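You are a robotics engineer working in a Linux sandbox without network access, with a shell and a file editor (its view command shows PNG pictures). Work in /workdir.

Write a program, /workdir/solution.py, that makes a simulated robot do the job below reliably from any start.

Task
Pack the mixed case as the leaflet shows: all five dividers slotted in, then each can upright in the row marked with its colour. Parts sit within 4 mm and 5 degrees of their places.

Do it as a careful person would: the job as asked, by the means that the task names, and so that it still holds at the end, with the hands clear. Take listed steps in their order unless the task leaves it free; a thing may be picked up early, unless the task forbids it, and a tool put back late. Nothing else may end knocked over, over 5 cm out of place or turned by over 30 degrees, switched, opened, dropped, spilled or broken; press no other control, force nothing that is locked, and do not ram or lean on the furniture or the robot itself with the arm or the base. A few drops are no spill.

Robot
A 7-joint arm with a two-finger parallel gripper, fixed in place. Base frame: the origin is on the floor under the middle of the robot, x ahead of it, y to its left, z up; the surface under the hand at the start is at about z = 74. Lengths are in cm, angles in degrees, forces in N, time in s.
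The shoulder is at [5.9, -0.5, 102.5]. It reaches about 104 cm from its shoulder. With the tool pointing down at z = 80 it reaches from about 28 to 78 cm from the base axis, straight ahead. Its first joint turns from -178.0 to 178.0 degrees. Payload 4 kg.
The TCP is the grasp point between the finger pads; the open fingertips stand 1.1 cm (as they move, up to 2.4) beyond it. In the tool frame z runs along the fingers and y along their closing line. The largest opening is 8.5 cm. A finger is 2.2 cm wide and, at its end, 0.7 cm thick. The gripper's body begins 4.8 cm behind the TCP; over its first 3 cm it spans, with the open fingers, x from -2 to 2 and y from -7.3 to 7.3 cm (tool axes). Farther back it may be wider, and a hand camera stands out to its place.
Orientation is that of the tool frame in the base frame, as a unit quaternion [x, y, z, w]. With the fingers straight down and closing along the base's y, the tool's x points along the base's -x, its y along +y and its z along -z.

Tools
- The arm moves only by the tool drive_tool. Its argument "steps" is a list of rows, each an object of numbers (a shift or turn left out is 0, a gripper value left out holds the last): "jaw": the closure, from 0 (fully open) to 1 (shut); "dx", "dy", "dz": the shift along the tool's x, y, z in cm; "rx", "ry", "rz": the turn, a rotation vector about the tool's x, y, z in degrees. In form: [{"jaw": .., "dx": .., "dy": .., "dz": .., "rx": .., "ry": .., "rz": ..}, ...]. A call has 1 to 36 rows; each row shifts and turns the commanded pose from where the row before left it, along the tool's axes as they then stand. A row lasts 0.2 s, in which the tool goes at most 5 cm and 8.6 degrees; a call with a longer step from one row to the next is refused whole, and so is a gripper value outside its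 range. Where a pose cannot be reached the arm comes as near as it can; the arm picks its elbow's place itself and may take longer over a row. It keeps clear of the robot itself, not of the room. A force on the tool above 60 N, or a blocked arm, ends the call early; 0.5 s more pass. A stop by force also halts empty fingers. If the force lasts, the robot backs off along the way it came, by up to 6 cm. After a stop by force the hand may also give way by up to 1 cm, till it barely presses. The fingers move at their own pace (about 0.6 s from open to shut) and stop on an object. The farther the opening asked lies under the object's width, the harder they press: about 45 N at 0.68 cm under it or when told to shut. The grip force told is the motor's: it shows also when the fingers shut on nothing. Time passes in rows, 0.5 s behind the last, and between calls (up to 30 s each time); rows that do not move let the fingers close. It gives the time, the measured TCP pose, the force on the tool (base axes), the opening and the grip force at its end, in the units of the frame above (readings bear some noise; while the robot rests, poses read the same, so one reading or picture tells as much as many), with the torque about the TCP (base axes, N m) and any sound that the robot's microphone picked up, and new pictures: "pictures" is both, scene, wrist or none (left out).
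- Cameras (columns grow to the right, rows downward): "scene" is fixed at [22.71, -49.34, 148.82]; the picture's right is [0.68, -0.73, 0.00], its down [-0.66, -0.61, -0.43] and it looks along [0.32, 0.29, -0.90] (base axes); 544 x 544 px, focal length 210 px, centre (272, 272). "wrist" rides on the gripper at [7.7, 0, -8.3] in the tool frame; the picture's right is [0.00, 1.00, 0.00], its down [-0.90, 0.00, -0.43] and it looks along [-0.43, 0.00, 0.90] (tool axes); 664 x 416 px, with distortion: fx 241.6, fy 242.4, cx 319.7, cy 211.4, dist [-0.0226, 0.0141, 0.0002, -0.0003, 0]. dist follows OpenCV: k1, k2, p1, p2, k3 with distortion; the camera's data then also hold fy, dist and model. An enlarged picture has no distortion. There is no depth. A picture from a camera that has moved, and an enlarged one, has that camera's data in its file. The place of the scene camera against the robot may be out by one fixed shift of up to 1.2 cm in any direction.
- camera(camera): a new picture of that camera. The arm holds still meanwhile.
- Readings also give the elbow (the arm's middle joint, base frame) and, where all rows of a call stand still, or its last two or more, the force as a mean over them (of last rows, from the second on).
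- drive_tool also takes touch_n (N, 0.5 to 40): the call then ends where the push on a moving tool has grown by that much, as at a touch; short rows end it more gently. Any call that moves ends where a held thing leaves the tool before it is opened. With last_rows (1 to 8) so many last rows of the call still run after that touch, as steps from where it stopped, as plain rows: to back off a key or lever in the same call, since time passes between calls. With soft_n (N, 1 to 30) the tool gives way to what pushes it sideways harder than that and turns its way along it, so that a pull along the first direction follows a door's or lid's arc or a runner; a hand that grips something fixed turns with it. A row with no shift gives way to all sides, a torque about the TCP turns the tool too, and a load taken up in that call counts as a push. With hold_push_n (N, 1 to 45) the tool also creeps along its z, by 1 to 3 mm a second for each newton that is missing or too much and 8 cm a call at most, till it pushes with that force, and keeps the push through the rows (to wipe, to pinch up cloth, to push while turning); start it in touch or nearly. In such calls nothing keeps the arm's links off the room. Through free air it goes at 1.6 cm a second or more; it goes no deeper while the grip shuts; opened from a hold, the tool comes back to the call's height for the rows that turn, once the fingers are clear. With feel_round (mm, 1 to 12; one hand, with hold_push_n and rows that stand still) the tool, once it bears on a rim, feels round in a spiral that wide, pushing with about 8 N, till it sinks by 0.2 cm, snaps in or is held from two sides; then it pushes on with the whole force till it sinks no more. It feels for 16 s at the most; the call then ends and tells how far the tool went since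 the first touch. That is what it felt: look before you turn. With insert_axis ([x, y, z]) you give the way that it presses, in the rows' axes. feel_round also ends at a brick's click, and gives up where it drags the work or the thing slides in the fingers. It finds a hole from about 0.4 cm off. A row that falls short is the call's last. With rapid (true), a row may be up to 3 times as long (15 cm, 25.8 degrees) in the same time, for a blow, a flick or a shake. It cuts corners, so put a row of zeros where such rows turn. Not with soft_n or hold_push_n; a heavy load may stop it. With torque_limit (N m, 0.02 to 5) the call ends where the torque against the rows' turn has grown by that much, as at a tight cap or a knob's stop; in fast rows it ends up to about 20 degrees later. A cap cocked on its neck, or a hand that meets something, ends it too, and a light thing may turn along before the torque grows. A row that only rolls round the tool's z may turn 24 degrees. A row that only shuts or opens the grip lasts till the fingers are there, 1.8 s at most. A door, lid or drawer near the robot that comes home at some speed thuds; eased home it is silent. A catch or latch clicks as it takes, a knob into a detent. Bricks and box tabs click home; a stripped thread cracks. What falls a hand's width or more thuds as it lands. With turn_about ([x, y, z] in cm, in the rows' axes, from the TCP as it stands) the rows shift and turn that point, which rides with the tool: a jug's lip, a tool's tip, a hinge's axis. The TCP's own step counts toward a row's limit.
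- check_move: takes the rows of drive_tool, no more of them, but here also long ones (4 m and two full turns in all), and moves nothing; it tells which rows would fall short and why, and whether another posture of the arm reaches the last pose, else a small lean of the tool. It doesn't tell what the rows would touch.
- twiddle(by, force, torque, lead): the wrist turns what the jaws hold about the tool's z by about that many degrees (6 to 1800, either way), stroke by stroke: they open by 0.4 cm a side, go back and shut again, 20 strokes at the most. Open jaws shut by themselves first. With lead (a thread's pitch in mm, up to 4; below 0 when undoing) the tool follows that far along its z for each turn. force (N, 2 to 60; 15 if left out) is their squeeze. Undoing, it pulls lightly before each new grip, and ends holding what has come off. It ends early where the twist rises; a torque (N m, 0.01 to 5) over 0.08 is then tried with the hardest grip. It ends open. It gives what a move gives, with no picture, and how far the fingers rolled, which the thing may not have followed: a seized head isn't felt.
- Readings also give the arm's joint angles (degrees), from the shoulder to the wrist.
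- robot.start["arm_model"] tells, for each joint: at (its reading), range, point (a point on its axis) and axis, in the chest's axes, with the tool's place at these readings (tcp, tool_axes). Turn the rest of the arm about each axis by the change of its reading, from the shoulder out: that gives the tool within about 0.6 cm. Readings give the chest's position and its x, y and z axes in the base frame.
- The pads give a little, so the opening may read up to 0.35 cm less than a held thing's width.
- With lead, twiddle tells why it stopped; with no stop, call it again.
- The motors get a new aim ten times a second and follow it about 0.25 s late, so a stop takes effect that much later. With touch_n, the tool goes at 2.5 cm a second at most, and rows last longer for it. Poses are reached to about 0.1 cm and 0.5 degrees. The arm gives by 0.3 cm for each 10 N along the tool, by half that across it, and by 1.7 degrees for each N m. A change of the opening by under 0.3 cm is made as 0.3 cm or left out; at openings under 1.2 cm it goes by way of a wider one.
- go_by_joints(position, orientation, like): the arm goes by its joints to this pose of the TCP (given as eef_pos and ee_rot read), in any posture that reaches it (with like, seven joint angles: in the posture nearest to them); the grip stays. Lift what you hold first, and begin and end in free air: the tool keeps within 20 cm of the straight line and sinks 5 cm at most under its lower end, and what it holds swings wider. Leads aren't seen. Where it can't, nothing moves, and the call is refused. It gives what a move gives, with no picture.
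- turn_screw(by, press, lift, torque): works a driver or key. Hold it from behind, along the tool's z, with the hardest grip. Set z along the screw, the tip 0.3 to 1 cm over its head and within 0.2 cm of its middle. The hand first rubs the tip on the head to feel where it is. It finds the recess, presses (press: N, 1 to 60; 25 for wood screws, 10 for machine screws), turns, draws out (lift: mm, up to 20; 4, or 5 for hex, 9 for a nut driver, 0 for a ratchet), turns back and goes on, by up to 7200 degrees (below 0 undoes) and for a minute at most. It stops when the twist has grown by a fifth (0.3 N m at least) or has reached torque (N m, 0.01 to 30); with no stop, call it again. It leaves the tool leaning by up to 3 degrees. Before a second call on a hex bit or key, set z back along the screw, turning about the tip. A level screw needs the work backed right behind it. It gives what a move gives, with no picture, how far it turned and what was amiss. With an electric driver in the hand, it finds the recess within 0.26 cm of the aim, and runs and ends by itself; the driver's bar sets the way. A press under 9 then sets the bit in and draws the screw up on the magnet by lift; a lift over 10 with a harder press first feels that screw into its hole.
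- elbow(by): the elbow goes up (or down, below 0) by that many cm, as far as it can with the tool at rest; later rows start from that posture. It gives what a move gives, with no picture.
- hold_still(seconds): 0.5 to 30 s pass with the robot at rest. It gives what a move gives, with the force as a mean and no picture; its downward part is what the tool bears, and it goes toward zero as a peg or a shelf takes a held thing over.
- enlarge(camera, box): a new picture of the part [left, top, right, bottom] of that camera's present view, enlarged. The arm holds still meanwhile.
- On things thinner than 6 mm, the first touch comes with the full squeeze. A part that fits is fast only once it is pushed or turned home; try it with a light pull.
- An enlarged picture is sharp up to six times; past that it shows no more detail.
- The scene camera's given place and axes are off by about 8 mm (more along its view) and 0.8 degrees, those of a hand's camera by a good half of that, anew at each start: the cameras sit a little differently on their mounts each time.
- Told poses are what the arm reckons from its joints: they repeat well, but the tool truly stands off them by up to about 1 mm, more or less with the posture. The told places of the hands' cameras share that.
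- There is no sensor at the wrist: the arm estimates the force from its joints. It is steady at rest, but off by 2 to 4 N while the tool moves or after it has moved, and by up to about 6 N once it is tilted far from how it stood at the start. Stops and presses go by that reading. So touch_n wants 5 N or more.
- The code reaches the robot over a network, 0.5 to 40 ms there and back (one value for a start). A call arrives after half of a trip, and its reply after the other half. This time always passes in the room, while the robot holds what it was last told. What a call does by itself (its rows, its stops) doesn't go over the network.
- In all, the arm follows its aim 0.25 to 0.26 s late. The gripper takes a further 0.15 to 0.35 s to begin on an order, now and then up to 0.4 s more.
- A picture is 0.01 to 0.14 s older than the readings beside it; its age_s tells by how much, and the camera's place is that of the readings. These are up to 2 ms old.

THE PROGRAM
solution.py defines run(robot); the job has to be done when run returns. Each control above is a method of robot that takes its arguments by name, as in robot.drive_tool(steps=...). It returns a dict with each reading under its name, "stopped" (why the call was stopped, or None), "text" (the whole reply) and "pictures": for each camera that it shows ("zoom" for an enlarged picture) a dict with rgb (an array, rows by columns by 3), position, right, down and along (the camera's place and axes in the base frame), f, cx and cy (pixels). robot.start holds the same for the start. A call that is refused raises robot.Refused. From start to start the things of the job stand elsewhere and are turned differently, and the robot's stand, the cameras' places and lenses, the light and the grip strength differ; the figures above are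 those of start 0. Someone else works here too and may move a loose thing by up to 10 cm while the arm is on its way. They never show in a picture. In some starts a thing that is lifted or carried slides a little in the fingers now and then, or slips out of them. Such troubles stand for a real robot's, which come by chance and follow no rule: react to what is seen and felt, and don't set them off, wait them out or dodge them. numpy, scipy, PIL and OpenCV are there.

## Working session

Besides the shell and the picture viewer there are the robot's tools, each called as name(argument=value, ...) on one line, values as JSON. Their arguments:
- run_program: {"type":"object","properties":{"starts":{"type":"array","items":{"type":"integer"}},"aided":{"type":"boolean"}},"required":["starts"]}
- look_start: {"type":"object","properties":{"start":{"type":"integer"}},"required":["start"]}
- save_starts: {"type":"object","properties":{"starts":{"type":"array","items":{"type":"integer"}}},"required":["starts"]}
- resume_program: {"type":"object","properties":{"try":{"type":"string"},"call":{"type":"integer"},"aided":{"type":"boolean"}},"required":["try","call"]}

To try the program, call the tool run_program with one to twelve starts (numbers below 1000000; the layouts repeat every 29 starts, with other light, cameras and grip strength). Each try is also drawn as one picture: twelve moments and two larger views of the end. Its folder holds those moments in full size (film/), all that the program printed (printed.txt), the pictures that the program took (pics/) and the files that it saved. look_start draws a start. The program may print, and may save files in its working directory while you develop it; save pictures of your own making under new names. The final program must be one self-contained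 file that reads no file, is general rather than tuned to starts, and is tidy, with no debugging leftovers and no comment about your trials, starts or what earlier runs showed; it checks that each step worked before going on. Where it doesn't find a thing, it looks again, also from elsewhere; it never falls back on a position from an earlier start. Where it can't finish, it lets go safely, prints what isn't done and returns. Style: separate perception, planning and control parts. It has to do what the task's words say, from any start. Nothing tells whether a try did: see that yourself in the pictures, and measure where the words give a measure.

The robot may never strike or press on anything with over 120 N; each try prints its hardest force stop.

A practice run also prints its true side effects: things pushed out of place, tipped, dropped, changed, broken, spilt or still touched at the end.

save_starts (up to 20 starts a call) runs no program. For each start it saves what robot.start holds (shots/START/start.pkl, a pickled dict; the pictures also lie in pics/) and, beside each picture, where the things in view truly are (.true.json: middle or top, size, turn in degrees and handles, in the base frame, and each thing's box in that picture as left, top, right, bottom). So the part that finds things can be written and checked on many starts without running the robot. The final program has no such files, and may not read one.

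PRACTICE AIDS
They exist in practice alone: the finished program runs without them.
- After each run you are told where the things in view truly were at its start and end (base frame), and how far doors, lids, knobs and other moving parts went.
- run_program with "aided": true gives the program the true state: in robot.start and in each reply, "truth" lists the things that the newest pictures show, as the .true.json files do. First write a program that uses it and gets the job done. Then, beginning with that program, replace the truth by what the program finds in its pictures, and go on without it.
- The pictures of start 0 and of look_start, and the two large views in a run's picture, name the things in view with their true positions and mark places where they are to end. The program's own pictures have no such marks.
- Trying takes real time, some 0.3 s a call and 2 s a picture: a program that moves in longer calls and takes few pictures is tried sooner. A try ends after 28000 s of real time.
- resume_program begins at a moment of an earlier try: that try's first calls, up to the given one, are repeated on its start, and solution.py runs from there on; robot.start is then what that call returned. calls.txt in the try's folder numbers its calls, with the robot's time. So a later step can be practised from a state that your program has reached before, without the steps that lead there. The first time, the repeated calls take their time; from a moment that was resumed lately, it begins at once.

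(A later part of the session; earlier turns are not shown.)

```bash
cd /workdir; cat src/40_job.py; cat dev/logger.py dev/build.py dev/data.py dev/rep.py dev/calls.py dev/t9.py
```

```text
# =============================================================================
# The job
# =============================================================================

SWEEP = (-80, -57, -34, -11, 12, 35, 58)
STAND_OFF = 9.0


class Scout:
    """Takes the camera to viewpoints and keeps the world up to date with what it shows."""

    def __init__(self, arm, world):
        self.arm, self.world = arm, world

    def views_from(self, poses):
        arm, views = self.arm, []
        arm.open(MAX_OPENING)
        for pose in filter(None, poses):
            if arm.drive(plan_transit(self.world, arm.pose, pose), 4.5):
                raise Trouble("the arm was stopped on its way to a viewpoint")
            views.append(arm.look())
        return views

    def opposite_views(self, target, height, yaw, offset=(0, 0, 0)):
        """Two views of a point, half a turn apart, so that errors of the camera's mount cancel."""
        stances = [(yaw, np.array(offset)), (yaw + 180, -np.array(offset))]
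        stances.sort(key=lambda stance: abs(wrap(stance[0] - swing_and_yaw(self.arm.pose)[1])))
        return self.views_from([viewpoint(target + height * UP + shift, target, angle) for angle, shift in stances])

    def sweep(self, radius):
        """Views of the whole table."""
        arm = self.arm
        poses = [within_reach(tool_down(SHOULDER * [1, 1, 0] + radius * heading(angle) + 120 * UP, angle + 90, 10))
                 for angle in SWEEP]
        arm.drive([within_reach(arm.pose.at_height(max(arm.pose.p[2], 112)))], 4.5)
        arm.jump(poses[0])
        return self.views_from(poses)

    def view_case(self, stances):
        """Views of the case from above, for pairs of a turn from the arm's plane and a tilt."""
        middle, poses = self.world.case.p, []
        for change, tilt in stances:
            yaw = azimuth(middle) + change
            axes = tool_down(middle, yaw, tilt).R
            eye = middle + 116 * UP + (5 - tilt / 4.5) * heading(yaw)
            poses.append(within_reach(Pose(eye - axes @ CAMERA_IN_TOOL, axes)))
        return self.views_from(poses)

    def survey(self):
        """Find everything anew."""
        world, first = self.world, self.world.case is None
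        views = []
        for radius in (50, 38, 60):
            views += self.sweep(radius)
            if self.find_case(views):
                break
        else:
            raise Trouble("the case is not to be seen")
        views += self.view_case([(120, 10), (50, 0), (0, 25), (-60, 0), (-120, 20)])
        world.case = fit_case(views, world.case, world.packed_cans(), calibrate=first)[0]
        if first:
            balance_white(views[-5:], world.case)
        world.leaflet = world.leaflet or search_leaflet(views, Area((55, -40), (95, 40), 0.5))
        self.take_stock(views)
        log("survey", world.case.p[:2], round(world.case.yaw, 2), self.arm.camera.mount, world.leaflet and world.leaflet.pose.p, [(thing.name, thing.pose.p[:2]) for thing in world.loose], [int(place.done) for place in world.places])  # dev

    def find_case(self, views):
        world = self.world
        if world.case:
            pose, share, fixed = fit_case(views, world.case, world.packed_cans())
            if not fixed or share < 0.55:
                pose = find_case(views, Area.around(world.case.p, 15, 0.5), world.case.yaw + np.arange(-60, 61, 2),
                                 world.packed_cans())
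        else:
            pose = find_case(views, Area((22, -45), (78, 45), 0.5), np.arange(0, 180, 2), calibrate=True)
        world.case = pose or world.case
        return pose is not None

    def take_stock(self, views):
        """Sort the cans and dividers that the views show into packed and loose ones."""
        world = self.world
        cans = find_standing_cans(views, Area((18, -88), (98, 72), 0.2), world.case)
        cans_inside = any(over_case(world.case, can.pose.p) for can in cans)
        for place in world.places:
            thing = place.thing(world.case)
            if isinstance(thing, Can):
                there = [can for can in cans if gap(can.pose.p, thing.pose.p) < 0.7
                         and (can.colour == thing.colour or (can.colour is None and place.done))]
                place.done = bool(there)
                cans = [can for can in cans if can not in there]
            elif not cans_inside:
                place.done = is_seated(views[-5:], thing)
        dividers = []
        if world.wanted(Divider):
            dividers = [divider for divider in
                        find_standing_dividers(views, Area((20, -60), (80, 55), 0.2), np.arange(0, 180, 2))
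                        if not over_case(world.case, divider.middle, 1.0)]
        world.loose = cans + dividers
        world.note_racks()
        world.note_table()

    def read_labels(self):
        """Look at the long walls from outside and lay out the cells by the colours marked there."""
        world, views = self.world, []
        for shift, out, side in itertools.product((0, -10, 10), (16, 24), (-1, 1)):
            wall = world.case.place([0, side * CASE_HALF[1], RIM])
            eye = world.case.place([shift, side * (CASE_HALF[1] + out), 108])
            views += self.views_from([viewpoint(eye, wall, azimuth(eye))])
            labels = read_labels(views, world.case, world.loose) if views else None
            if labels:
                log("labels", labels, len(views))  # dev
                return world.add_cells(labels)
        raise Trouble("the marks on the case are not to be made out")

    def check_scene(self, view):
        """Make sure that the standing cans which the view should show are still in their places."""
        for can in self.world.loose:
            if isinstance(can, Can) and can.standing and lid_in_view(view, can.pose.p):
                if centre_lid(view, can.pose.p)[1] < 0.14:
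                    raise Trouble(f"a {can.name} is no longer where it was")

    def check_case(self, view):
        """Make sure that the case has not moved."""
        world = self.world
        pose, share, _ = fit_case([view], world.case, world.packed_cans(), world.loose)
        note("hover_case", pose=pose, share=share)  # dev
        if share < 0.35 or gap(pose.p, world.case.p) > 0.7:
            raise Trouble("the case is no longer where it was")

    def measure_can(self, can):
        view = self.arm.look()
        lid, contrast = centre_lid(view, can.pose.p)
        if contrast < 0.17:
            raise Trouble(f"the {can.name} is no longer where it was")
        can.pose = Pose(lid, can.pose.R)
        self.check_scene(view)

    def measure_divider(self, divider):
        edge = divider.pose @ Pose(DIVIDER_HEIGHT / 2 * UP)
        views = self.opposite_views(edge.p, 27, azimuth(edge.p) + 90)
        found = measure_divider(views, edge, 0.25) if views else None
        if not found or found.kind != divider.kind:
            raise Trouble(f"the {divider.name} is no longer where it was")
        divider.pose = found.pose
        self.check_scene(views[0])

    def confirm(self, place):
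        """Look from above whether a part sits in its place, and measure the case again."""
        world = self.world
        middle = world.case.at_height(RIM).p
        if isinstance(place.part, Divider):
            yaw = azimuth(middle) + 90
            views = self.opposite_views(middle, 32, yaw, 7 * heading(world.case.yaw + 45 + 90 * round((yaw - world.case.yaw - 45) / 90)))
        else:
            yaw = azimuth(middle) + wrap(world.case.yaw + 90 - azimuth(middle), 180)
            views = self.views_from([viewpoint(middle + 35 * UP - 2 * heading(yaw), middle - 2 * heading(yaw), yaw)])
        pose, share, fixed = fit_case(views, world.case, world.packed_cans(), world.loose)
        note("high_case", pose=pose, share=share)  # dev
        if share < 0.5 or not fixed:
            raise Trouble("the case is no longer where it was")
        world.case = pose
        thing = place.thing(pose)
        if isinstance(thing, Can):
            lid, contrast = centre_lid(views[0], thing.pose.p)
            log("  lid", lid - thing.pose.p, round(contrast, 2))  # dev
            place.done = contrast > 0.2 and gap(lid, thing.pose.p) < 0.55
        else:
            place.done = all([is_seated([view], thing) for view in views])
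        if not place.done:
            raise Trouble(f"the {thing.name} does not sit in its place")
        self.check_scene(views[0])


class Packer:
    """Fills the places of the case one after the other."""

    def __init__(self, robot):
        self.arm, self.world = Arm(robot), World()
        self.scout = Scout(self.arm, self.world)

    def work(self):
        world, troubles, surveyed = self.world, 0, False
        while troubles < 8:
            place = None
            try:
                if self.arm.held:
                    self.set_aside()
                if not surveyed:
                    self.scout.survey()
                    surveyed = True
                place = next((place for place in world.places if not place.done and any(t.name == place.part.name for t in world.loose)), None)
                if place:
                    self.fill(place)
                elif len(world.places) == len(DIVIDER_PLACES):
                    self.scout.read_labels()
                else:
                    return
            except Trouble as trouble:
                print(f"Looking again: {trouble}.")
                troubles, surveyed = troubles + 1, False

    def fill(self, place):
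        """Bring a part into a place, or a step nearer to it."""
        log("FILL", place.part.name, place.part.pose.p[:2])  # dev
        move, into_case = self.choose(place, place_targets(self.world, place))
        self.pick(move)
        if into_case:
            self.carry(move.target)
            self.scout.check_case(self.arm.look())
            self.put(move.target)
            self.scout.confirm(place)
        else:
            self.stand(move.target)

    def set_aside(self):
        """Free the hand: a divider goes back where it came from, a can onto a free spot."""
        arm, target = self.arm, self.origin
        if isinstance(arm.held, Can):
            targets = table_targets(self.world, arm.carried())
            target = choose_target(Obstacles(self.world.solids()), arm.pose, arm.grip, targets)[1] or target
        self.stand(target)

    def stand(self, target):
        thing = self.arm.held.at(target)
        if gap(self.arm.carried().middle, thing.middle) > 0.5:
            self.carry(target)
        self.put(target)
        self.world.loose.append(thing)

    def choose(self, place, targets):
        """The next move for a place, and whether it ends there."""
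        world = self.world
        things = [thing for thing in world.loose if thing.name == place.part.name]
        if isinstance(place.part, Divider):
            things.sort(key=lambda thing: gap(thing.middle, world.case.p))
        else:
            things.sort(key=lambda thing: -gap(thing.middle, SHOULDER))
        for thing in things:
            if isinstance(thing, Divider):
                self.scout.measure_divider(thing)
            move = plan_move(world, thing, divider_grips(thing) if isinstance(thing, Divider) else can_grips(thing), targets)
            if move:
                return move, True
        for thing in things:
            if isinstance(thing, Can):
                move = plan_move(world, thing, can_grips(thing), table_targets(world, thing))
                if move:
                    return move, False
        raise Trouble(f"no {place.part.name} can be taken")

    def pick(self, move):
        arm, thing, grip = self.arm, move.thing, move.grip
        log(" pick", thing.name, thing.pose.p, "grip", grip.pose.p, round(grip.cost, 2), "tool", swing_and_yaw(thing.pose @ grip.pose), "->", move.target.p, swing_and_yaw(move.target @ grip.pose))  # dev
        arm.open(grip.opening)
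        stand_off = within_reach(backed_off(thing.pose @ grip.pose, STAND_OFF))
        arm.move(plan_transit(self.world, arm.pose, stand_off))
        if isinstance(thing, Can):
            self.scout.measure_can(thing)
        goal = thing.pose @ grip.pose
        note("pick", thing=thing.name, pose=thing.pose)  # dev
        arm.move([within_reach(backed_off(goal, 6.0))])
        if arm.feel(goal) > 0.5 or not arm.take(thing, grip):
            arm.open(grip.opening)
            arm.move([stand_off])
            raise Trouble(f"the {thing.name} was not where the fingers went")
        self.world.loose.remove(thing)
        self.origin = arm.carried().pose

    def carry(self, target):
        arm, world = self.arm, self.world
        path = plan_carry(world, Relief(world.solids(), 1.5), arm.carried(), arm.grip, target)
        if not path:
            raise Trouble(f"there is no way for the {arm.held.name}")
        rise = path[0].p[2] - arm.pose.p[2]
        arm.move([arm.pose.shifted(min(rise, 3.0) * UP)], step=1.2)
        arm.move(path, step=2.4)

    def put(self, target):
        """Lower the held thing into a target pose and let go."""
        arm, thing, grip = self.arm, self.arm.held, self.arm.grip
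        goal, above = target @ grip.pose, arm.pose
        if isinstance(thing, Divider) and over_case(self.world.case, target.p):
            arm.move([goal.at_height(above.p[2])])
            arm.feel(goal.shifted(8.2 * UP))
            arm.settle(goal.at_height(arm.pose.p[2]))
        else:
            arm.settle(goal.at_height(above.p[2]))
        note("put", thing=thing.name, pose=target)  # dev
        arm.feel(goal.shifted(-1.0 * UP))
        height = arm.pose.p[2] - goal.p[2]
        log(" SEAT", round(height, 2))  # dev
        if height > (3.0 if isinstance(thing, Divider) else MAX_SLIDE):
            arm.move([arm.pose.at_height(above.p[2])], step=1.2)
            raise Trouble(f"the {thing.name} does not go in")
        arm.open(grip.release)
        arm.move([backed_off(arm.pose, 5.0)], step=1.5)
        arm.move([within_reach(backed_off(arm.pose, STAND_OFF - 5.0))])


def run(robot):
    Packer(robot).work()
# ---- practice logging (not part of the final program) ----
import json as _json, time as _time, traceback as _tb, sys as _sys
np.set_printoptions(suppress=True, linewidth=250, precision=2)
_DATA = []; _N = [0]; _PICS = [0]; _LAST = {}
_print = print
def log(*a):
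    with open('log.txt', 'a') as f: _print(f'{_N[0]:3d}', *a, file=f)
def print(*a):
    log('PRINT', *a); _print(*a)
def _plain(v):
    if isinstance(v, Pose): return dict(p=v.p.tolist(), R=v.R.tolist())
    if isinstance(v, np.ndarray): return v.tolist()
    if isinstance(v, np.generic): return v.item()
    return str(v)
def note(tag, **k): _DATA.append(dict(note=tag, n=_N[0], **k))
HOOKS = []
class _Spy:
    def __init__(s, robot): s.r = robot; s.start = robot.start; s.Refused = robot.Refused; s.keep('start', robot.start)
    def keep(s, call, r):
        for k in ('t', 'eef_pos', 'ee_rot', 'width', 'force', 'ft_torque', 'gripper_force', 'joint angles'):
            if k in r: _LAST[k] = r[k]
        f = _sys._getframe(2); names = []
        while f and len(names) < 7: names.append(f.f_code.co_name); f = f.f_back
        d = dict(n=_N[0], call=call, by=names, stopped=r.get('stopped'), **_LAST)
        if 'wrist' in (r.get('pictures') or {}): d['pic'] = _PICS[0]; _PICS[0] += 1; d['truth'] = r.get('truth')
        if 'sound' in r.get('text', '') or 'thud' in r.get('text', ''): log('SOUND', [l for l in r['text'].splitlines() if 'sound' in l or 'thud' in l])
        _DATA.append(d)
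    def __getattr__(s, name):
        def call(**k):
            for h in HOOKS: k = h(s, name, k) or k
            r = getattr(s.r, name)(**k); _N[0] += 1; s.keep(name, r); return r
        return call
_run = run
def run(robot):
    t0 = _time.process_time()
    try: _run(_Spy(robot))
    except Exception: log(_tb.format_exc()); _print(_tb.format_exc()[-600:])
    finally:
        log('END', _LAST.get('t'), 'cpu', round(_time.process_time() - t0), 'pics', _PICS[0])
        _json.dump(_DATA, open('data.json', 'w'), default=_plain)
"""Concatenate the parts. 'dev' keeps the log lines and adds the practice logger; 'final' strips them."""
import glob,sys
text=''.join(open(f).read() for f in sorted(glob.glob('/workdir/src/[0-9]*.py')))
open('/workdir/dev/lib.py','w').write(text+'\nVERBOSE=[0]\ndef log(*a):\n    if VERBOSE[0]: print(*a)\ndef note(*a,**k): pass\n')
if len(sys.argv)>1:
    if sys.argv[1]=='dev':
        text+='\n\n'+open('/workdir/dev/logger.py').read()
        for extra in sys.argv[2:]: text+='\n\n'+open(extra).read()
    else: text=''.join(l for l in text.splitlines(True) if not l.rstrip().endswith('# dev'))
    open('/workdir/solution.py','w').write(text)
import sys,glob,json,pickle,os,cv2,numpy as np,subprocess,time,warnings
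subprocess.run([sys.executable,'/workdir/dev/build.py'])
sys.path.insert(0,'/workdir/dev')
from lib import *
from mont import mont
np.set_printoptions(suppress=True,precision=2,linewidth=200)
RUNS=[f'/workdir/runs/008_start{s}' for s in (1,5,8,11,14,16)]+['/workdir/runs/009_start3']+[f'/workdir/runs/010_start{s}' for s in (2,4,6,7,9,10,12,13)]
def picture(f):
    c=json.load(open(f[:-4]+'.json')); c['rgb']=cv2.imread(f)[...,::-1].copy(); return c
def shots(run):
    D=json.load(open(run+'/data.json')); F=sorted(glob.glob(run+'/pics/*wrist.png'))[1:]
    if '008' in run: D=[dict(d,eef_pos=d['eef'],ee_rot=d['rot']) for d in D if 'eef' in d]
    else: D=[dict(d,tag=d['tag'][4:]) for d in D if d['tag'].startswith('pic:')]
    assert len(D)==len(F),(run,len(D),len(F))
    for d,f in zip(D,F): d['file']=f
    return D
def view(d,cam,held=None):
    v=View(picture(d['file']),cam,Pose(d['eef_pos'],Rotation.from_quat(d['ee_rot']).as_matrix()),d['width'],held); v.d=d; return v
def truth(d,name): return [t for t in d['truth'] if name in t['name']]
def bgr(im): return np.clip(np.nan_to_num(im),0,255).astype(np.uint8)[...,::-1].copy()
def dots(im,v,P,col=(0,255,0)):
    for q in v.project(np.asarray(P)): cv2.circle(im,(int(q[0]*16),int(q[1]*16)),16,col,-1,cv2.LINE_AA,4)
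    return im
def cam_of(run):
    c=Camera(); c.mount,c.gains,case=pickle.load(open(run+'/cal.pkl','rb')); return c,level(*case)
def load(run):
    run=run if run.startswith('/') else '/workdir/runs/'+run
    D=json.load(open(run+'/data.json')); F=sorted(glob.glob(run+'/pics/*wrist.png'),key=lambda f:int(os.path.basename(f).split('_')[0]))
    for d in D:
        if 'pic' in d and d['pic']<len(F): d['file']=F[d['pic']]
    return D
def pic_at(D,n): return [d for d in D if d['n']==n and 'file' in d][0]
def tool_of(d): return Pose(d['eef_pos'],Rotation.from_quat(d['ee_rot']).as_matrix())
def pose_of(j): return Pose(j['p'],j['R'])
import re
def cam_new(run):
    """Camera of a run of the real program, from its log."""
    run=run if run.startswith('/') else '/workdir/runs/'+run
    D=load(run); l=[l for l in open(run+'/log.txt') if ' survey ' in l][0]
    m=re.match(r'\s*(\d+) survey \[(.*?)\] (\S+) \[(.*?)\]',l); cam=Camera(); cam.mount=np.array(m[4].split(),float)
    case=level(*map(float,m[2].split()),0,float(m[3])); n=int(m[1])
    balance_white([view(d,cam) for d in D if 'file' in d and d['n']<=n][-5:],case)
    return D,cam,case
"""Summary of runs: troubles, seat heights, in-hand slides and perception errors against the truth."""
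import sys,glob,json,re,numpy as np
from scipy.spatial.transform import Rotation
for run in sorted(sum([glob.glob(f'/workdir/runs/{a}*') for a in sys.argv[1:]],[]),key=lambda r:(r.split('/')[-1][:3],int(r.split('start')[-1].split('_')[0]))):
    try: L=open(run+'/log.txt').read().splitlines(); D=json.load(open(run+'/data.json'))
    except Exception as e: print(run,e); continue
    print('==',run[14:],L[-1][:40])
    print('  seat',*[l.split()[-1] for l in L if ' SEAT' in l])
    out=[];ce=[]
    for i,d in enumerate(D):
        if d.get('note')=='high_case' and D[i-1].get('truth'):
            T=[t for t in D[i-1]['truth'] if t['name']=='can case']
            if T: ce.append(np.array(d['pose']['p'][:2])-T[0]['centre'][:2])
        if d.get('note')=='hover_case' and D[i-1].get('truth'):
            h=D[i-1]; p=np.array(h['eef_pos']); t=min([t for t in h['truth'] if 'case' not in t['name']],key=lambda t:np.linalg.norm(t['centre']-p))
            s=p[2]-t['centre'][2]-(2.94 if 'div' in t['name'] else 4.75); off=np.linalg.norm((p-t['centre'])[:2])
            if s>0.25 or t['tilt']>1 or off>0.35: out.append('%d:%s s%.1f o%.1f t%d'%(d['n'],t['name'][:5],s,off,t['tilt']))
    if ce: print('  case err mean',np.mean(ce,0).round(2),'sd',np.std(ce,0).round(2),'max',np.linalg.norm(ce,axis=1).max().round(2))
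    if out: print('  inhand',*out,sep=' | ')
    for l in L:
        if 'PRINT' in l or 'SOUND' in l or 'Error' in l: print('  ',l[:150])
import sys,json
D=json.load(open(f'/workdir/runs/{sys.argv[1]}/data.json')); a,b=int(sys.argv[2]),int(sys.argv[3]); key=sys.argv[4] if len(sys.argv)>4 else None
for d in D:
    if 'call' in d and a<=d['n']<=b:
        print(d['n'],d['call'][:5],[x for x in d['by'] if x not in('call','drive','move','look','views_from','travel')][0],d['t'],d['eef_pos'],'F',d['force'],'T',d['ft_torque'],d['width'],[round(q) for q in d['joint angles']],(d['stopped'] or '')[:30],[(t['centre'],t['yaw'],t['tilt']) for t in (d.get('truth') or []) if key and key in t['name']])
from data import *
for run in sys.argv[1:]:
    D,cam,case=cam_new(run); E=[];F=[]
    for i,d in enumerate(D):
        if d.get('note')=='pick':
            h=[x for x in D[:i] if x.get('truth')][-1]; p=np.array(d['pose']['p']); tool=tool_of(h)
            t=min(h['truth'],key=lambda t:gap(t['centre'],p)); e=(p-t['centre'])*[1,1,0]
            if norm(e)>2: continue
            hd=heading(swing_and_yaw(tool)[1]); (E if 'can' in d['thing'] else F).append((e@hd,e@np.cross(UP,hd)))
    print(run,cam.mount,'cans',np.mean(E,0) if E else '',np.std(E,0) if E else '','div',np.array(F).T.tolist() and np.array(F).T.round(2).tolist())
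```

```bash
cd /workdir; ls runs/015_start5 | head; ls runs/015_start5/pics | wc -l; du -sh runs/015_start5; wc -l runs/015_start5/log.txt; grep -v "   at \|  case \|seated?" runs/015_start5/log.txt | cut -c1-220 | head -70; echo ...; tail -12 runs/015_start5/log.txt | cut -c1-220
```

```text
calls.txt
film
film.png
log.txt
pics
printed.txt
solution.py
3812
663M	runs/015_start5
22854 runs/015_start5/log.txt
 26 survey [57.09  2.75] 4.31 [-0.32  0.28 -0.77  0.19  0.14 -0.12] [86.38 -4.72 86.86] [('orange can', array([51.47, 40.78])), ('black can', array([ 37.77, -45.4 ])), ('black can', array([ 51.55, -56.77])), ('orange can
 26 FILL long divider [ 0.  -3.6]
 30  pick long divider [54.55 18.68 78.3 ] grip [0.   0.   2.94] 0.0 tool (array([ 0., -0.,  0.]), -1.4285748549228217) -> [57.36 -0.84 77.9 ] (array([ 0., -0.,  0.]), 4.305975508445392)
 35    grip 0.29
 38    alarm 0.0
 38 PRINT Looking again: the long divider slipped out of the fingers.
 65 survey [57.06  2.73] 4.27 [-0.32  0.28 -0.77  0.19  0.14 -0.12] [86.38 -4.72 86.86] [('black can', array([ 37.62, -45.25])), ('orange can', array([51.47, 40.83])), ('red can', array([ 45.05, -36.3 ])), ('red can', ar
 65 FILL long divider [ 0.  -3.6]
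 69  pick long divider [54.65 22.41 78.3 ] grip [-0.63  0.    2.85] 0.6 tool (array([ 0.39, 15.  , -0.  ]), -1.4724577050964136) -> [57.33 -0.86 77.9 ] (array([-1.12, 14.96,  0.  ]), 4.266610241452952)
 74    grip 0.29
 83  SEAT -0.06
 91 FILL short divider [0. 0.]
 95  pick short divider [ 53.1  -15.23  78.3 ] grip [0.   0.   2.94] 0.0 tool (array([ 0., -0.,  0.]), 1.2847604061584796) -> [57.02  2.76 77.9 ] (array([ 0., -0.,  0.]), -85.767463316895)
100    grip 0.29
106  SEAT 0.01
114 FILL short divider [-7.2  0. ]
118  pick short divider [ 53.2  -18.68  78.3 ] grip [0.   0.   2.94] 0.0 tool (array([ 0., -0.,  0.]), 1.6270076224058698) -> [49.84  2.18 77.9 ] (array([ 0., -0.,  0.]), -85.89285122391513)
123    grip 0.29
132  SEAT 0.01
140 FILL short divider [7.2 0. ]
144  pick short divider [ 53.25 -22.01  78.3 ] grip [0.   0.   2.94] 0.0 tool (array([ 0., -0.,  0.]), 1.5770720757446242) -> [64.19  3.25 77.9 ] (array([ 0., -0.,  0.]), -85.84391043820342)
149    grip 0.29
158  SEAT 0.02
168 labels ['black', 'red', 'blue', 'orange'] 1
168 FILL orange can [10.8 -7.2]
168  pick orange can [65.7  42.28 89.7 ] grip [-0.  -0.  -3.1] 0.6 tool (array([ 8.49, -8.49,  0.  ]), 44.99999999999999) -> [68.27 -3.7  90.1 ] (array([ 9.07, -7.86,  0.  ]), 49.06546291520786)
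173    grip 6.55
180  SEAT 0.04
186   lid [-0.15  0.05  0.  ] 0.56
186 FILL orange can [10.8  0. ]
186  pick orange can [51.47 40.83 89.7 ] grip [-0.  -0.  -3.1] 0.0 tool (array([ 0., -0.,  0.]), 135.0) -> [67.78  3.52 90.1 ] (array([ 0., -0.,  0.]), 139.15686084359066)
191    grip 6.55
196  SEAT -0.01
202   lid [-0.05 -0.02  0.  ] 0.59
202 FILL orange can [10.8  7.2]
202  pick orange can [39.47 46.2  89.7 ] grip [-0.  -0.  -3.1] 0.0 tool (array([ 0., -0.,  0.]), 135.0) -> [67.18 10.66 90.1 ] (array([ 0., -0.,  0.]), 139.11312920337542)
207    grip 6.55
212  SEAT 0.01
218   lid [ 0.03 -0.22  0.  ] 0.37
218 FILL blue can [ 3.6 -7.2]
218  pick blue can [64.77 30.63 89.7 ] grip [-0.  -0.  -3.1] 0.0 tool (array([ 0., -0.,  0.]), 44.99999999999999) -> [60.99 -4.4  90.1 ] (array([ 0., -0.,  0.]), 48.95412237435967)
223    grip 6.55
229  SEAT 0.04
235   lid [-0.25 -0.05  0.  ] 0.58
235 FILL blue can [3.6 0. ]
235  pick blue can [50.55 30.3  89.7 ] grip [-0.  -0.  -3.1] 0.0 tool (array([ 0., -0.,  0.]), 135.00000000000003) -> [60.6   2.99 90.1 ] (array([ 0., -0.,  0.]), 139.16914414393597)
240    grip 6.59
247  SEAT -0.01
253   lid [ 0.02 -0.02  0.  ] 0.6
253 FILL blue can [3.6 7.2]
253  pick blue can [39.45 31.83 89.7 ] grip [-0.  -0.  -3.1] 0.0 tool (array([ 0., -0.,  0.]), -45.00000000000001) -> [60.02 10.19 90.1 ] (array([ 0., -0.,  0.]), -40.829204032491866)
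258    grip 6.59
265  SEAT -0.02
271   lid [-0.1  0.1  0. ] 0.59
271 FILL red can [-3.6 -7.2]
271  pick red can [ 69.82 -18.25  89.7 ] grip [-0.  -0.  -3.1] 0.0 tool (array([ 0., -0.,  0.]), 45.00000000000001) -> [53.94 -4.72 90.1 ] (array([ 0., -0.,  0.]), 49.13676860000152)
276    grip 6.55
283  SEAT -0.0
289   lid [-0.15  0.05  0.  ] 0.54
289 FILL red can [-3.6  0. ]
289  pick red can [ 45.05 -36.3   89.7 ] grip [-0.  -0.  -3.1] 0.0 tool (array([ 0., -0.,  0.]), 45.00000000000003) -> [53.4  2.5 90.1] (array([ 0., -0.,  0.]), 49.20112833626238)
294    grip 6.55
301  SEAT -0.01
307   lid [0.05 0.05 0.  ] 0.6
307 FILL red can [-3.6  7.2]
307  pick red can [ 35.47 -35.    89.7 ] grip [-0.  -0.  -3.1] 0.0 tool (array([ 0., -0.,  0.]), -45.0) -> [52.88  9.66 90.1 ] (array([ 0., -0.,  0.]), -40.7970621313296)
312    grip 6.52
319  SEAT 0.03
325   lid [-0.12  0.    0.  ] 0.59
325 FILL black can [-10.8  -7.2]
...
22851    grip 6.52
22852    at [ 38.12 -44.05  86.58] err [-0.04  0.02  0.01] 0.3 w 6.52 
22853    at [ 38.16 -44.03  86.61] err [0.   0.04 0.04] 0.3 w 6.52 
22854    at [ 38.15 -44.06  86.61] err [-0.01  0.01  0.04] 0.3 w 6.52 
22855    at [ 38.2  -44.16  86.6 ] err [ 0.05 -0.09  1.03] 0.3 w 6.52 stopped in row 3: the force on the tool changed by as much a
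22855  SEAT 0.03
22857    at [ 38.16 -44.14  91.57] err [-0.03 -0.01 -0.03] 0.0 w 7.67 
22858    at [ 38.16 -44.09  95.56] err [-0.    0.03 -0.01] 0.0 w 7.67 
22858 FILL black can [-10.8   0. ]
22858  pick black can [ 38.17 -44.07  89.7 ] grip [-0.  -0.  -3.1] 0.0 tool (array([ 0., -0.,  0.]), -7.105427357601002e-15) -> [ 38.17 -44.07  89.7 ] (array([ 0., -0.,  0.]), -7.105427357601002e-15)
22860    at [ 38.17 -44.11  95.57] err [-0.   -0.04 -0.03] 0.4 w 8.53 
22862    at [ 38.33 -44.09  92.62] err [0.06 0.08 0.02] 0.5 w 8.53 
```

```bash
cd /workdir; python3 dev/rep.py 015_start1 015_start2 015_start4 015_start6 015_start7; cd dev; python3 t9.py 015_start1 015_start2 015_start4 015_start6 015_start7 012_start0 012_start1 012_start2 012_start3 012_start4 012_start5; nproc; free -g
```

```text
== 015_start1 389 END 728.9 cpu 58 pics 76
  seat -0.02 -0.01 -0.0 0.01 0.02 0.0 0.01 -0.0 0.03 -0.01 -0.0 0.05 -0.0 0.03 0.03 0.03 0.02 0.03
  case err mean [-0.01  0.11] sd [0.03 0.03] max 0.2
  inhand | 141:short s-0.0 o7.3 t0 | 344:red a s21.1 o7.2 t0 | 378:red a s21.0 o7.0 t0
== 015_start2 670 END 1139.9 cpu 71 pics 162
  seat 5.03 -0.04 5.02 -0.04 5.26 1.98 5.14 -0.03 0.01 4.93 -0.03 -0.01 0.01 0.01 -0.03 0.01 0.01 0.01 -0.0 0.03 0.01 0.01 0.0 0.0 0.01 0.0 0.0
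  case err mean [-0.16  0.05] sd [0.03 0.04] max 0.25
  inhand | 307:long  s-0.1 o0.6 t0 | 360:long  s-0.1 o0.8 t0 | 438:short s-0.1 o7.5 t0 | 624:red a s12.6 o7.2 t0 | 642:red a s12.7 o7.2 t0
    45 PRINT Looking again: the long divider does not go in.
   100 PRINT Looking again: the long divider does not go in.
   154 PRINT Looking again: the long divider does not go in.
   207 PRINT Looking again: the long divider does not go in.
   269 PRINT Looking again: the long divider does not sit in its place.
   314 PRINT Looking again: the long divider does not go in.
== 015_start4 332 END 553.8 cpu 40 pics 104
  seat 5.37 0.42 4.83 -0.06 4.87 -0.05 5.2 4.68
  inhand | 38:long  s0.6 o0.2 t0 | 325:short s-0.1 o4.0 t0
    45 PRINT Looking again: the long divider does not go in.
    91 PRINT Looking again: the long divider slipped out of the fingers.
   135 PRINT Looking again: the long divider does not go in.
   190 PRINT Looking again: the long divider does not go in.
   237 PRINT Looking again: the long divider slipped out of the fingers.
   283 PRINT Looking again: the long divider does not go in.
   286 PRINT Looking again: the long divider slipped out of the fingers.
   332 PRINT Looking again: the short divider does not go in.
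== 015_start6 238 END 418.1 cpu 20 pics 55
  seat -0.02 0.01 0.01 0.04 -0.05 0.0 7.81 7.8 7.81 7.8 7.82 7.83
  case err mean [-0.08 -0.07] sd [0.03 0.03] max 0.14
   164 PRINT Looking again: the case is no longer where it was.
   208 PRINT Looking again: the case is no longer where it was.
   213 PRINT Looking again: the orange can does not go in.
   218 PRINT Looking again: the orange can does not go in.
   223 PRINT Looking again: the orange can does not go in.
   228 PRINT Looking again: the orange can does not go in.
   233 PRINT Looking again: the orange can does not go in.
   238 PRINT Looking again: the orange can does not go in.
== 015_start7 535 END 960.8 cpu 73 pics 129
  seat 6.36 2.26 -0.0 -0.03 -0.05 -0.04 -0.03 3.0 -0.05 0.05 -0.09 0.05 0.1 -0.05 0.08 -0.06 -0.01 0.1 -0.08 -0.04 -0.09
  case err mean [-0.11 -0.03] sd [0.04 0.04] max 0.17
  inhand | 212:short s-0.1 o0.7 t0 | 235:pale  s2.9 o0.2 t0 | 489:red a s12.4 o7.3 t0 | 507:red a s12.7 o7.1 t0
    45 PRINT Looking again: the long divider does not go in.
   104 PRINT Looking again: the long divider does not sit in its place.
   364 PRINT Looking again: the case is no longer where it was.
   421 PRINT Looking again: the arm did not arrive (None).
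015_start1 [-0.53  0.21 -0.   -0.31  0.1  -0.15] cans [0.09 0.01] [0.1  0.07] div [[0.09, 0.06, 0.13, -0.15, -0.03], [-0.02, -0.06, 0.07, -0.04, -0.08]]
015_start2 [-0.44  0.07 -0.15 -0.19 -0.16  0.35] cans [-0.    0.03] [0.06 0.08] div [[0.11, 0.05, 0.06, 0.03, 0.09, 0.04, 0.1, -0.05, -0.01, -0.13], [0.15, 0.17, 0.16, 0.1, 0.15, 0.1, 0.14, 0.09, 0.13, 0.15]]
015_start4 [ 0.   -0.46  1.03  0.31 -0.31  0.35] cans   div [[-0.16, -0.11, -0.03, -0.14, -0.17, -0.15, -0.11], [0.02, 0.02, -0.13, -0.05, -0.04, -0.05, -0.05]]
015_start6 [-0.44  0.16  0.43  0.4   0.18 -0.27] cans [ 0.05 -0.  ] [0.   0.02] div [[-0.05, -0.03, -0.07, -0.12, -0.09], [0.13, 0.07, -0.09, -0.08, -0.11]]
015_start7 [-0.11  0.18 -0.18  0.23 -0.03 -0.09] cans [ 0.01 -0.03] [0.1  0.05] div [[-0.02, 0.14, 0.1, -0.05, -0.0, -0.06], [-0.08, -0.1, -0.09, 0.03, 0.06, -0.04]]
012_start0 [ 0.19  0.14  0.55 -0.48 -0.11  0.1 ] cans [ 0.09 -0.07] [0.07 0.05] div [[0.06, 0.11, 0.1, 0.0, 0.06], [-0.01, -0.02, -0.06, -0.15, -0.11]]
012_start1 [-0.58  0.3   0.02 -0.17  0.18 -0.17] cans [0.01 0.04] [0.1  0.08] div [[-0.02, -0.01, -0.0, 0.05, -0.05], [0.09, 0.16, 0.16, 0.17, 0.11]]
012_start2 [ 0.21 -3.9  -0.95 -0.43 -0.09 -4.09] cans   div []
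012_start3 [-0.59  0.31  0.42 -0.41  0.12 -0.  ] cans [0.13 0.02] [0.08 0.06] div [[0.15, 0.15, -0.0, 0.1, 0.1], [0.05, 0.07, 0.02, 0.01, 0.03]]
012_start4 [-0.04  5.3   2.87  0.33 -2.15  6.97] cans   div []
012_start5 [-0.5   0.23 -0.79  0.11  0.36 -0.06] cans   div [[-0.05, 0.1, -0.05, 0.05, 0.05], [0.15, 0.05, 0.03, 0.06, 0.07]]
2
               total        used        free      shared  buff/cache   available
Mem:               3           0           3           0           0           3
Swap:              0           0           0/workdir/dev/lib.py:484: RuntimeWarning: All-NaN slice encountered
  white = np.nanmedian([view.lookup(view.rgb, floor) for view in views], (0, 1))
```

```bash
cd /workdir; grep -v "   at \|  case \|seated?" runs/015_start5/log.txt | cut -c1-250 | sed -n 70,100p; ls runs/015_start5/pics | head -5; python3 - <<'E'
import glob,os
for f in glob.glob('/workdir/runs/015_start5/pics/*'):
    n=int(os.path.basename(f).split('_')[0])
    if n>130: os.remove(f)
E
head -600 runs/015_start5/log.txt > /tmp/l && mv /tmp/l runs/015_start5/log.txt; head -600 runs/015_start5/calls.txt > /tmp/l && mv /tmp/l runs/015_start5/calls.txt; du -sh runs/015_start5; head -20 runs/015_start1/calls.txt
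```

```text
325 FILL black can [-10.8  -7.2]
325  pick black can [ 51.22 -56.62  89.7 ] grip [-0.  -0.  -3.1] 0.6 tool (array([ -3.11, -11.59,   0.  ]), -15.0) -> [46.69 -5.19 90.1 ] (array([ 9.07, -7.86,  0.  ]), 49.088693225196835)
330    grip 6.55
337  SEAT -0.01
343   lid [0.   0.05 0.  ] 0.41
343 FILL black can [-10.8   0. ]
343  pick black can [ 56.2  -40.67  89.7 ] grip [-0.  -0.  -3.1] 0.0 tool (array([ 0., -0.,  0.]), 44.99999999999998) -> [46.16  1.97 90.1 ] (array([ 0., -0.,  0.]), 49.203105990410826)
348    grip 6.55
356  SEAT 0.01
362   lid [-0.02  0.    0.  ] 0.56
362 FILL black can [-10.8   7.2]
362  pick black can [ 37.62 -45.25  89.7 ] grip [-0.  -0.  -3.1] 0.0 tool (array([ 0., -0.,  0.]), -45.000000000000014) -> [45.63  9.19 90.1 ] (array([ 0., -0.,  0.]), -40.95797001311935)
367    grip 6.55
370    alarm 0.0
370 PRINT Looking again: the black can slipped out of the fingers.
397 survey [56.95  2.74] 3.98 [-0.32  0.28 -0.77  0.19  0.14 -0.12] [86.38 -4.72 86.86] [('red can', array([46.17,  2.1 ])), ('black can', array([ 37.65, -45.27]))] [1, 0, 1, 1, 1, 1, 1, 1, 1, 1, 1, 1, 1, 1, 1, 0, 0]
397 FILL black can [-10.8   0. ]
397  pick black can [ 37.65 -45.27  89.7 ] grip [-0.  -0.  -3.1] 0.0 tool (array([ 0., -0.,  0.]), 7.105427357601002e-15) -> [ 38.17 -44.07  89.7 ] (array([ 0., -0.,  0.]), -7.105427357601002e-15)
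402    grip 6.59
408  SEAT 0.02
411 FILL black can [-10.8   0. ]
411  pick black can [ 38.17 -44.07  89.7 ] grip [-0.  -0.  -3.1] 0.0 tool (array([ 0., -0.,  0.]), -7.105427357601002e-15) -> [ 38.17 -44.07  89.7 ] (array([ 0., -0.,  0.]), -7.105427357601002e-15)
417    grip 6.59
421  SEAT 0.0
424 FILL black can [-10.8   0. ]
424  pick black can [ 38.17 -44.07  89.7 ] grip [-0.  -0.  -3.1] 0.0 tool (array([ 0., -0.,  0.]), -7.105427357601002e-15) -> [ 38.17 -44.07  89.7 ] (array([ 0., -0.,  0.]), -7.105427357601002e-15)
430    grip 6.59
433  SEAT 0.0
436 FILL black can [-10.8   0. ]
436  pick black can [ 38.17 -44.07  89.7 ] grip [-0.  -0.  -3.1] 0.0 tool (array([ 0., -0.,  0.]), -7.105427357601002e-15) -> [ 38.17 -44.07  89.7 ] (array([ 0., -0.,  0.]), -7.105427357601002e-15)
442    grip 6.59
000_scene.json
000_scene.png
000_wrist.json
000_wrist.png
005_wrist.json
17M	runs/015_start5
1 1.2 s drive_tool
2 4.9 s go_by_joints
3 5.6 s drive_tool
4 5.6 s camera
5 7.1 s drive_tool
6 7.1 s camera
7 8.7 s drive_tool
8 8.7 s camera
9 11.0 s drive_tool
10 11.0 s camera
11 12.5 s drive_tool
12 12.5 s camera
13 14.1 s drive_tool
14 14.1 s camera
15 16.4 s drive_tool
16 16.4 s camera
17 22.0 s drive_tool
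18 22.0 s camera
19 24.7 s drive_tool
20 24.7 s camera
```

View /workdir/runs/015_start5/film.png

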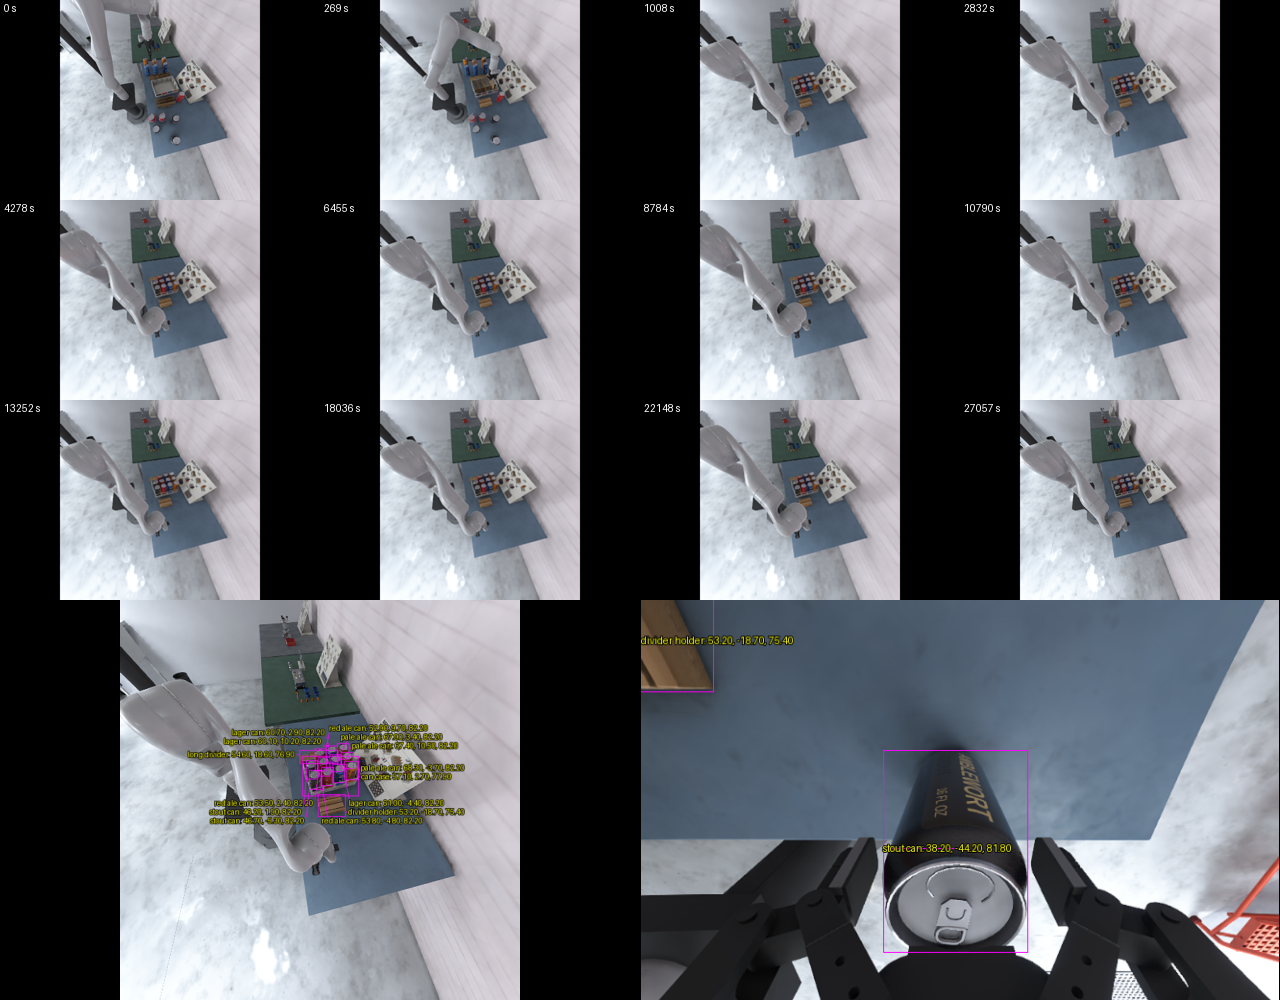

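```bash
cd /workdir; cat dev/exp_insert.py; cat dev/explib.py; sed -n 1,75p runs/015_start2/log.txt | cut -c1-200 | tail -48
```

```text
def _truth(self):
    T=self.arm.robot.camera(camera='wrist')['truth']; c=[t for t in T if t['name']=='can case'][0]
    d=min([t for t in T if t['name']==self.arm.held.name],key=lambda t:norm(t['centre']-self.arm.pose.p))
    w=self.world; return level(*c['centre'][:2],0,w.case.yaw+wrap(c['yaw']-w.case.yaw,180)),d
def _work(self):
    w,arm=self.world,self.arm
    self.scout.survey()
    TR={0:[(.4,0),(-.4,0),(.25,.2),(-.25,-.2),(.25,-.2),(0,0)],1:[(-.3,.15),(.3,-.15),(0,0)],2:[(.4,0),(-.4,0),(.25,.2),(-.25,-.2),(0,0)],3:[(.4,0),(-.4,0),(.25,.2),(.25,-.2),(0,0)],4:[(.3,.15),(.3,-.15),(-.3,.15),(0,0)]}
    for k in range(5):
      place=w.places[k]
      for along,side in TR[k]:
        if not arm.held:
            move,_=self.choose(place,place_targets(w,place)); self.pick(move); self.carry(move.target); target=move.target
        case,d=_truth(self); w.case=level(*case.p,w.case.yaw); slot=Pose(place.thing(w.case).pose.p,target.R)
        mid=np.array(d['centre']); want=slot.place([along,side,0])
        goal=(slot@arm.grip.pose); goal=Pose(np.r_[(arm.pose.p+want-mid)[:2],goal.p[2]],goal.R)
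        c=goal@arm.grip.pose.inverse(); P=arm.held.half*[1,0,-1]; T=4 if k<2 else 9
        at=lambda x,z,t: c@Pose(P+[x,0,z],turn(t*Y))@Pose(-P)@arm.grip.pose
        arm.move([at(-0.5,9.0,T)]); s=[arm.feel(at(-0.5,6.0,T))]; 
        s.append(arm.feel(at(0.35-0.024*T,6.0,T)))
        arm.drive([at(0.35-0.024*T*f,6.0,T*f) for f in (.75,.5,.25,0)]+[at(0.3,5,0),at(0.2,3,0),at(0.2,-1,0)],0.4,touch_n=8)
        h=arm.pose.p[2]-goal.p[2]; tq=_LAST['ft_torque']
        c2,d2=_truth(self)
        log('EXP',k,along,side,'h',round(h,2),'case moved',slot.R.T@(c2.p-case.p),round(c2.yaw-case.yaw),'div',slot.local(d2['centre']),d2['tilt'],np.array(s))
        if (along,side)==(0,0):
            arm.open(2.0); arm.move([backed_off(arm.pose,9)]); self.scout.confirm(place); continue
        arm.move([arm.pose.at_height(goal.p[2]+12)],step=1.2)
        if h>0.3 or d2['tilt']>0: self.set_aside()
Packer.work=_work
import numpy as np, pickle, math
np.set_printoptions(suppress=True,linewidth=200)
_print=print
def print(*a):
    with open('log.txt','a') as f: _print(*a,file=f)
from scipy.spatial.transform import Rotation as Rot
def down(yaw, tilt=0.0):
    """tool x at heading yaw, fingers down; tilt>0 leans fingertips toward tool +x"""
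    c,s=math.cos(math.radians(yaw)),math.sin(math.radians(yaw))
    R=np.array([[c,s,0],[s,-c,0],[0,0,-1.0]])
    return R@Rot.from_euler('y',tilt,degrees=True).as_matrix()
class Arm:
    def __init__(s,robot):
        s.r=robot; s.up(robot.start); s.jaw=0
    def up(s,r):
        s.last=r
        s.p=np.array(r['eef_pos'],float); s.R=Rot.from_quat(r['ee_rot']).as_matrix(); s.q=np.array(r['joint angles'])
    def rows(s,p,R,step=4.5,ang=8.0,p0=None,R0=None):
        p0=s.p if p0 is None else p0; R0=s.R if R0 is None else R0
        rv=Rot.from_matrix(R0.T@R).as_rotvec(degrees=True)
        n=max(1,math.ceil(np.linalg.norm(p-p0)/step),math.ceil(np.linalg.norm(rv)/ang))
        out=[];Rc=R0
        for i in range(n):
            d=Rc.T@((p-p0)/n)
            out.append(dict(dx=d[0],dy=d[1],dz=d[2],rx=rv[0]/n,ry=rv[1]/n,rz=rv[2]/n))
            Rc=Rc@Rot.from_rotvec(rv/n,degrees=True).as_matrix()
        return [{k:float(v) for k,v in r.items()} for r in out]
    def go(s,p,R=None,step=4.5,ang=8.0,**kw):
        p=np.array(p,float); R=s.R if R is None else R
        rows=s.rows(p,R,step,ang)
        for i in range(0,len(rows),36):
            r=s.r.drive_tool(steps=rows[i:i+36],**kw); s.up(r)
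        e=Rot.from_matrix(R.T@s.R).as_rotvec(degrees=True)
        print('go',np.round(p,2),'err',np.round(s.p-p,2),np.round(e,2),'q',s.q,'F',r['force'],'t',r['t'],r['stopped'])
        return r
    def grip(s,jaw,n=1):
        r=s.r.drive_tool(steps=[dict(jaw=jaw)]*n); s.up(r)
        print('grip',jaw,r['width'],r['gripper_force'],r['force'],r['t']); return r
def proj(c,P):
    d=np.array(P,float)-c['position']; z=d@c['along']
    x,y=d@c['right']/z,d@c['down']/z
    if 'dist' in c:
        k=c['dist']; r2=x*x+y*y; g=1+k[0]*r2+k[1]*r2*r2; x,y=x*g,y*g
    return np.stack([x*c['f']+c['cx'],y*c.get('fy',c['f'])+c['cy']],-1)
def zoom(robot,c,P,half,cam='wrist'):
    u,v=proj(c,P); h=half*416/664 if cam=='wrist' else half
    W,H=(664,416) if cam=='wrist' else (544,544)
    u=min(max(u,half+1),W-half-1); v=min(max(v,h+1),H-h-1)
    return robot.enlarge(camera=cam,box=[int(u-half),int(v-h),int(u+half),int(v+h)])
 29    at [57.84  5.07 98.43] err [-0.04 -0.01 -0.1 ] 0.5 w 8.53 
 30  pick long divider [57.13  9.78 78.3 ] grip [0.   0.   2.94] 0.0 tool (array([ 0., -0.,  0.]), 5.012440145429688) -> [ 50.83 -11.98  77.9 ] (array([ 0., -0.,  0.]), 89.11997195633377)
 32    at [57.13  9.88 90.27] err [-0.    0.1   0.03] 0.3 w 2.02 
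 33    at [57.14  9.67 87.29] err [ 0.01 -0.11  0.05] 0.5 w 2.02 
 34    at [57.11  9.75 81.04] err [-0.02 -0.03 -0.2 ] 0.2 w 2.02 
 35    grip 0.29
 36    at [57.16  9.77 84.18] err [0.05 0.01 0.04] 0.2 w 0.29 
 37    at [ 50.77 -11.88  93.46] err [-0.06  0.12  0.02] 0.3 w 0.29 
 38   case [ 47.2  -11.93] 89.12 found [ 0. 99.] of [ 0. 99.] lids 0
 39    at [ 50.82 -12.    93.43] err [-0.01  0.   -0.03] 0.2 w 0.29 
 40    at [ 50.73 -12.02  88.88] err [-0.1  -0.02 -0.06] 0.3 w 0.29 
 41    at [ 50.87 -12.01  88.9 ] err [ 0.04 -0.01  0.02] 0.3 w 0.29 
 42    at [ 50.85 -12.01  88.9 ] err [ 0.02 -0.01  0.02] 0.3 w 0.29 
 43    at [ 50.86 -12.03  88.91] err [ 0.03 -0.03  0.03] 0.2 w 0.29 
 44    at [ 50.82 -12.05  85.77] err [-0.01 -0.05  6.03] 0.4 w 0.32 stopped in row 9: the force on the tool changed by as much a
 44  SEAT 5.03
 45    at [ 50.81 -12.02  93.49] err [-0.01  0.03  0.03] 0.2 w 0.29 
 45 PRINT Looking again: the long divider does not go in.
 46    at [ 50.81 -12.01  93.5 ] err [0.   0.01 0.01] 0.2 w 0.29 
 47    at [57.27  9.76 89.84] err [0.16 0.   0.1 ] 0.4 w 0.29 
 48    at [57.05  9.77 89.87] err [-0.06  0.01  0.03] 0.4 w 0.29 
 49    at [57.08  9.73 89.81] err [-0.03 -0.03 -0.03] 0.5 w 0.29 
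 50    at [57.19  9.81 89.9 ] err [0.08 0.05 0.06] 0.3 w 0.29 
 51    at [57.19  9.8  81.1 ] err [0.08 0.04 0.96] 0.3 w 0.29 stopped in row 20: the force on the tool changed by as much 
 51  SEAT -0.04
 53    at [57.1   9.76 86.11] err [-0.01 -0.02  0.04] 0.0 w 2.02 
 54    at [57.17  9.79 90.12] err [0.08 0.01 0.01] 0.1 w 2.02 
 55    at [ 57.14   9.84 111.98] err [-0.03  0.05 -0.02] 0.1 w 2.02 
 58    at [ 14.67 -49.21 120.02] err [-0.01  0.03  0.02] 0.3 w 8.5 
 60    at [ 33.28 -41.91 120.1 ] err [0.05 0.02 0.1 ] 0.4 w 8.5 
 62    at [ 47.33 -27.97 119.92] err [-0.12 -0.01 -0.08] 0.4 w 8.5 
 64    at [ 55.12  -9.61 119.95] err [ 0.04 -0.07 -0.05] 0.5 w 8.5 
 66    at [ 54.94  10.48 120.13] err [0.03 0.08 0.13] 0.5 w 8.5 
 68    at [ 46.99  28.64 119.95] err [ 0.03 -0.04 -0.05] 0.3 w 8.5 
 70    at [ 32.44  42.41 119.93] err [-0.06  0.01 -0.07] 0.3 w 8.5 
 71   case [ 47.19 -11.63] 89.21 found [ 84. 381.] of [ 84. 381.] lids 0
 72    at [ 48.08 -14.75 106.46] err [ 0.06  0.14 -0.03] 0.4 w 8.5 
 74    at [ 44.97 -13.21 107.71] err [ 0.01 -0.06  0.01] 0.4 w 8.5 
 76    at [ 43.32 -10.59 105.27] err [ 0.   -0.05  0.05] 0.1 w 8.5 
 78    at [ 46.52  -9.07 107.61] err [-0.01 -0.05 -0.09] 0.3 w 8.5 
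 80    at [ 49.96  -8.92 105.56] err [ 0.01  0.03 -0.01] 0.7 w 8.5 
 81   case [ 47.2 -11.6] 89.2 found [243. 922.] of [245. 922.] lids 0
 81   seated? [0.2  0.23] 0.0
 81   seated? [-0.6  -0.79] 0.0
 81   seated? [0.33 0.02] 0.0
 81   seated? [-1.   -0.86] 0.0
 81   seated? [0.89 0.85] 0.0
 81 survey [ 47.2 -11.6] 89.2 [-0.44  0.07 -0.15 -0.19 -0.16  0.35] [ 86.38 -13.72  86.86] [('red can', array([ 38.77, -48.95])), ('orange can', array([69.7 , 24.15])), ('blue can', array([58.67, 21.3
```

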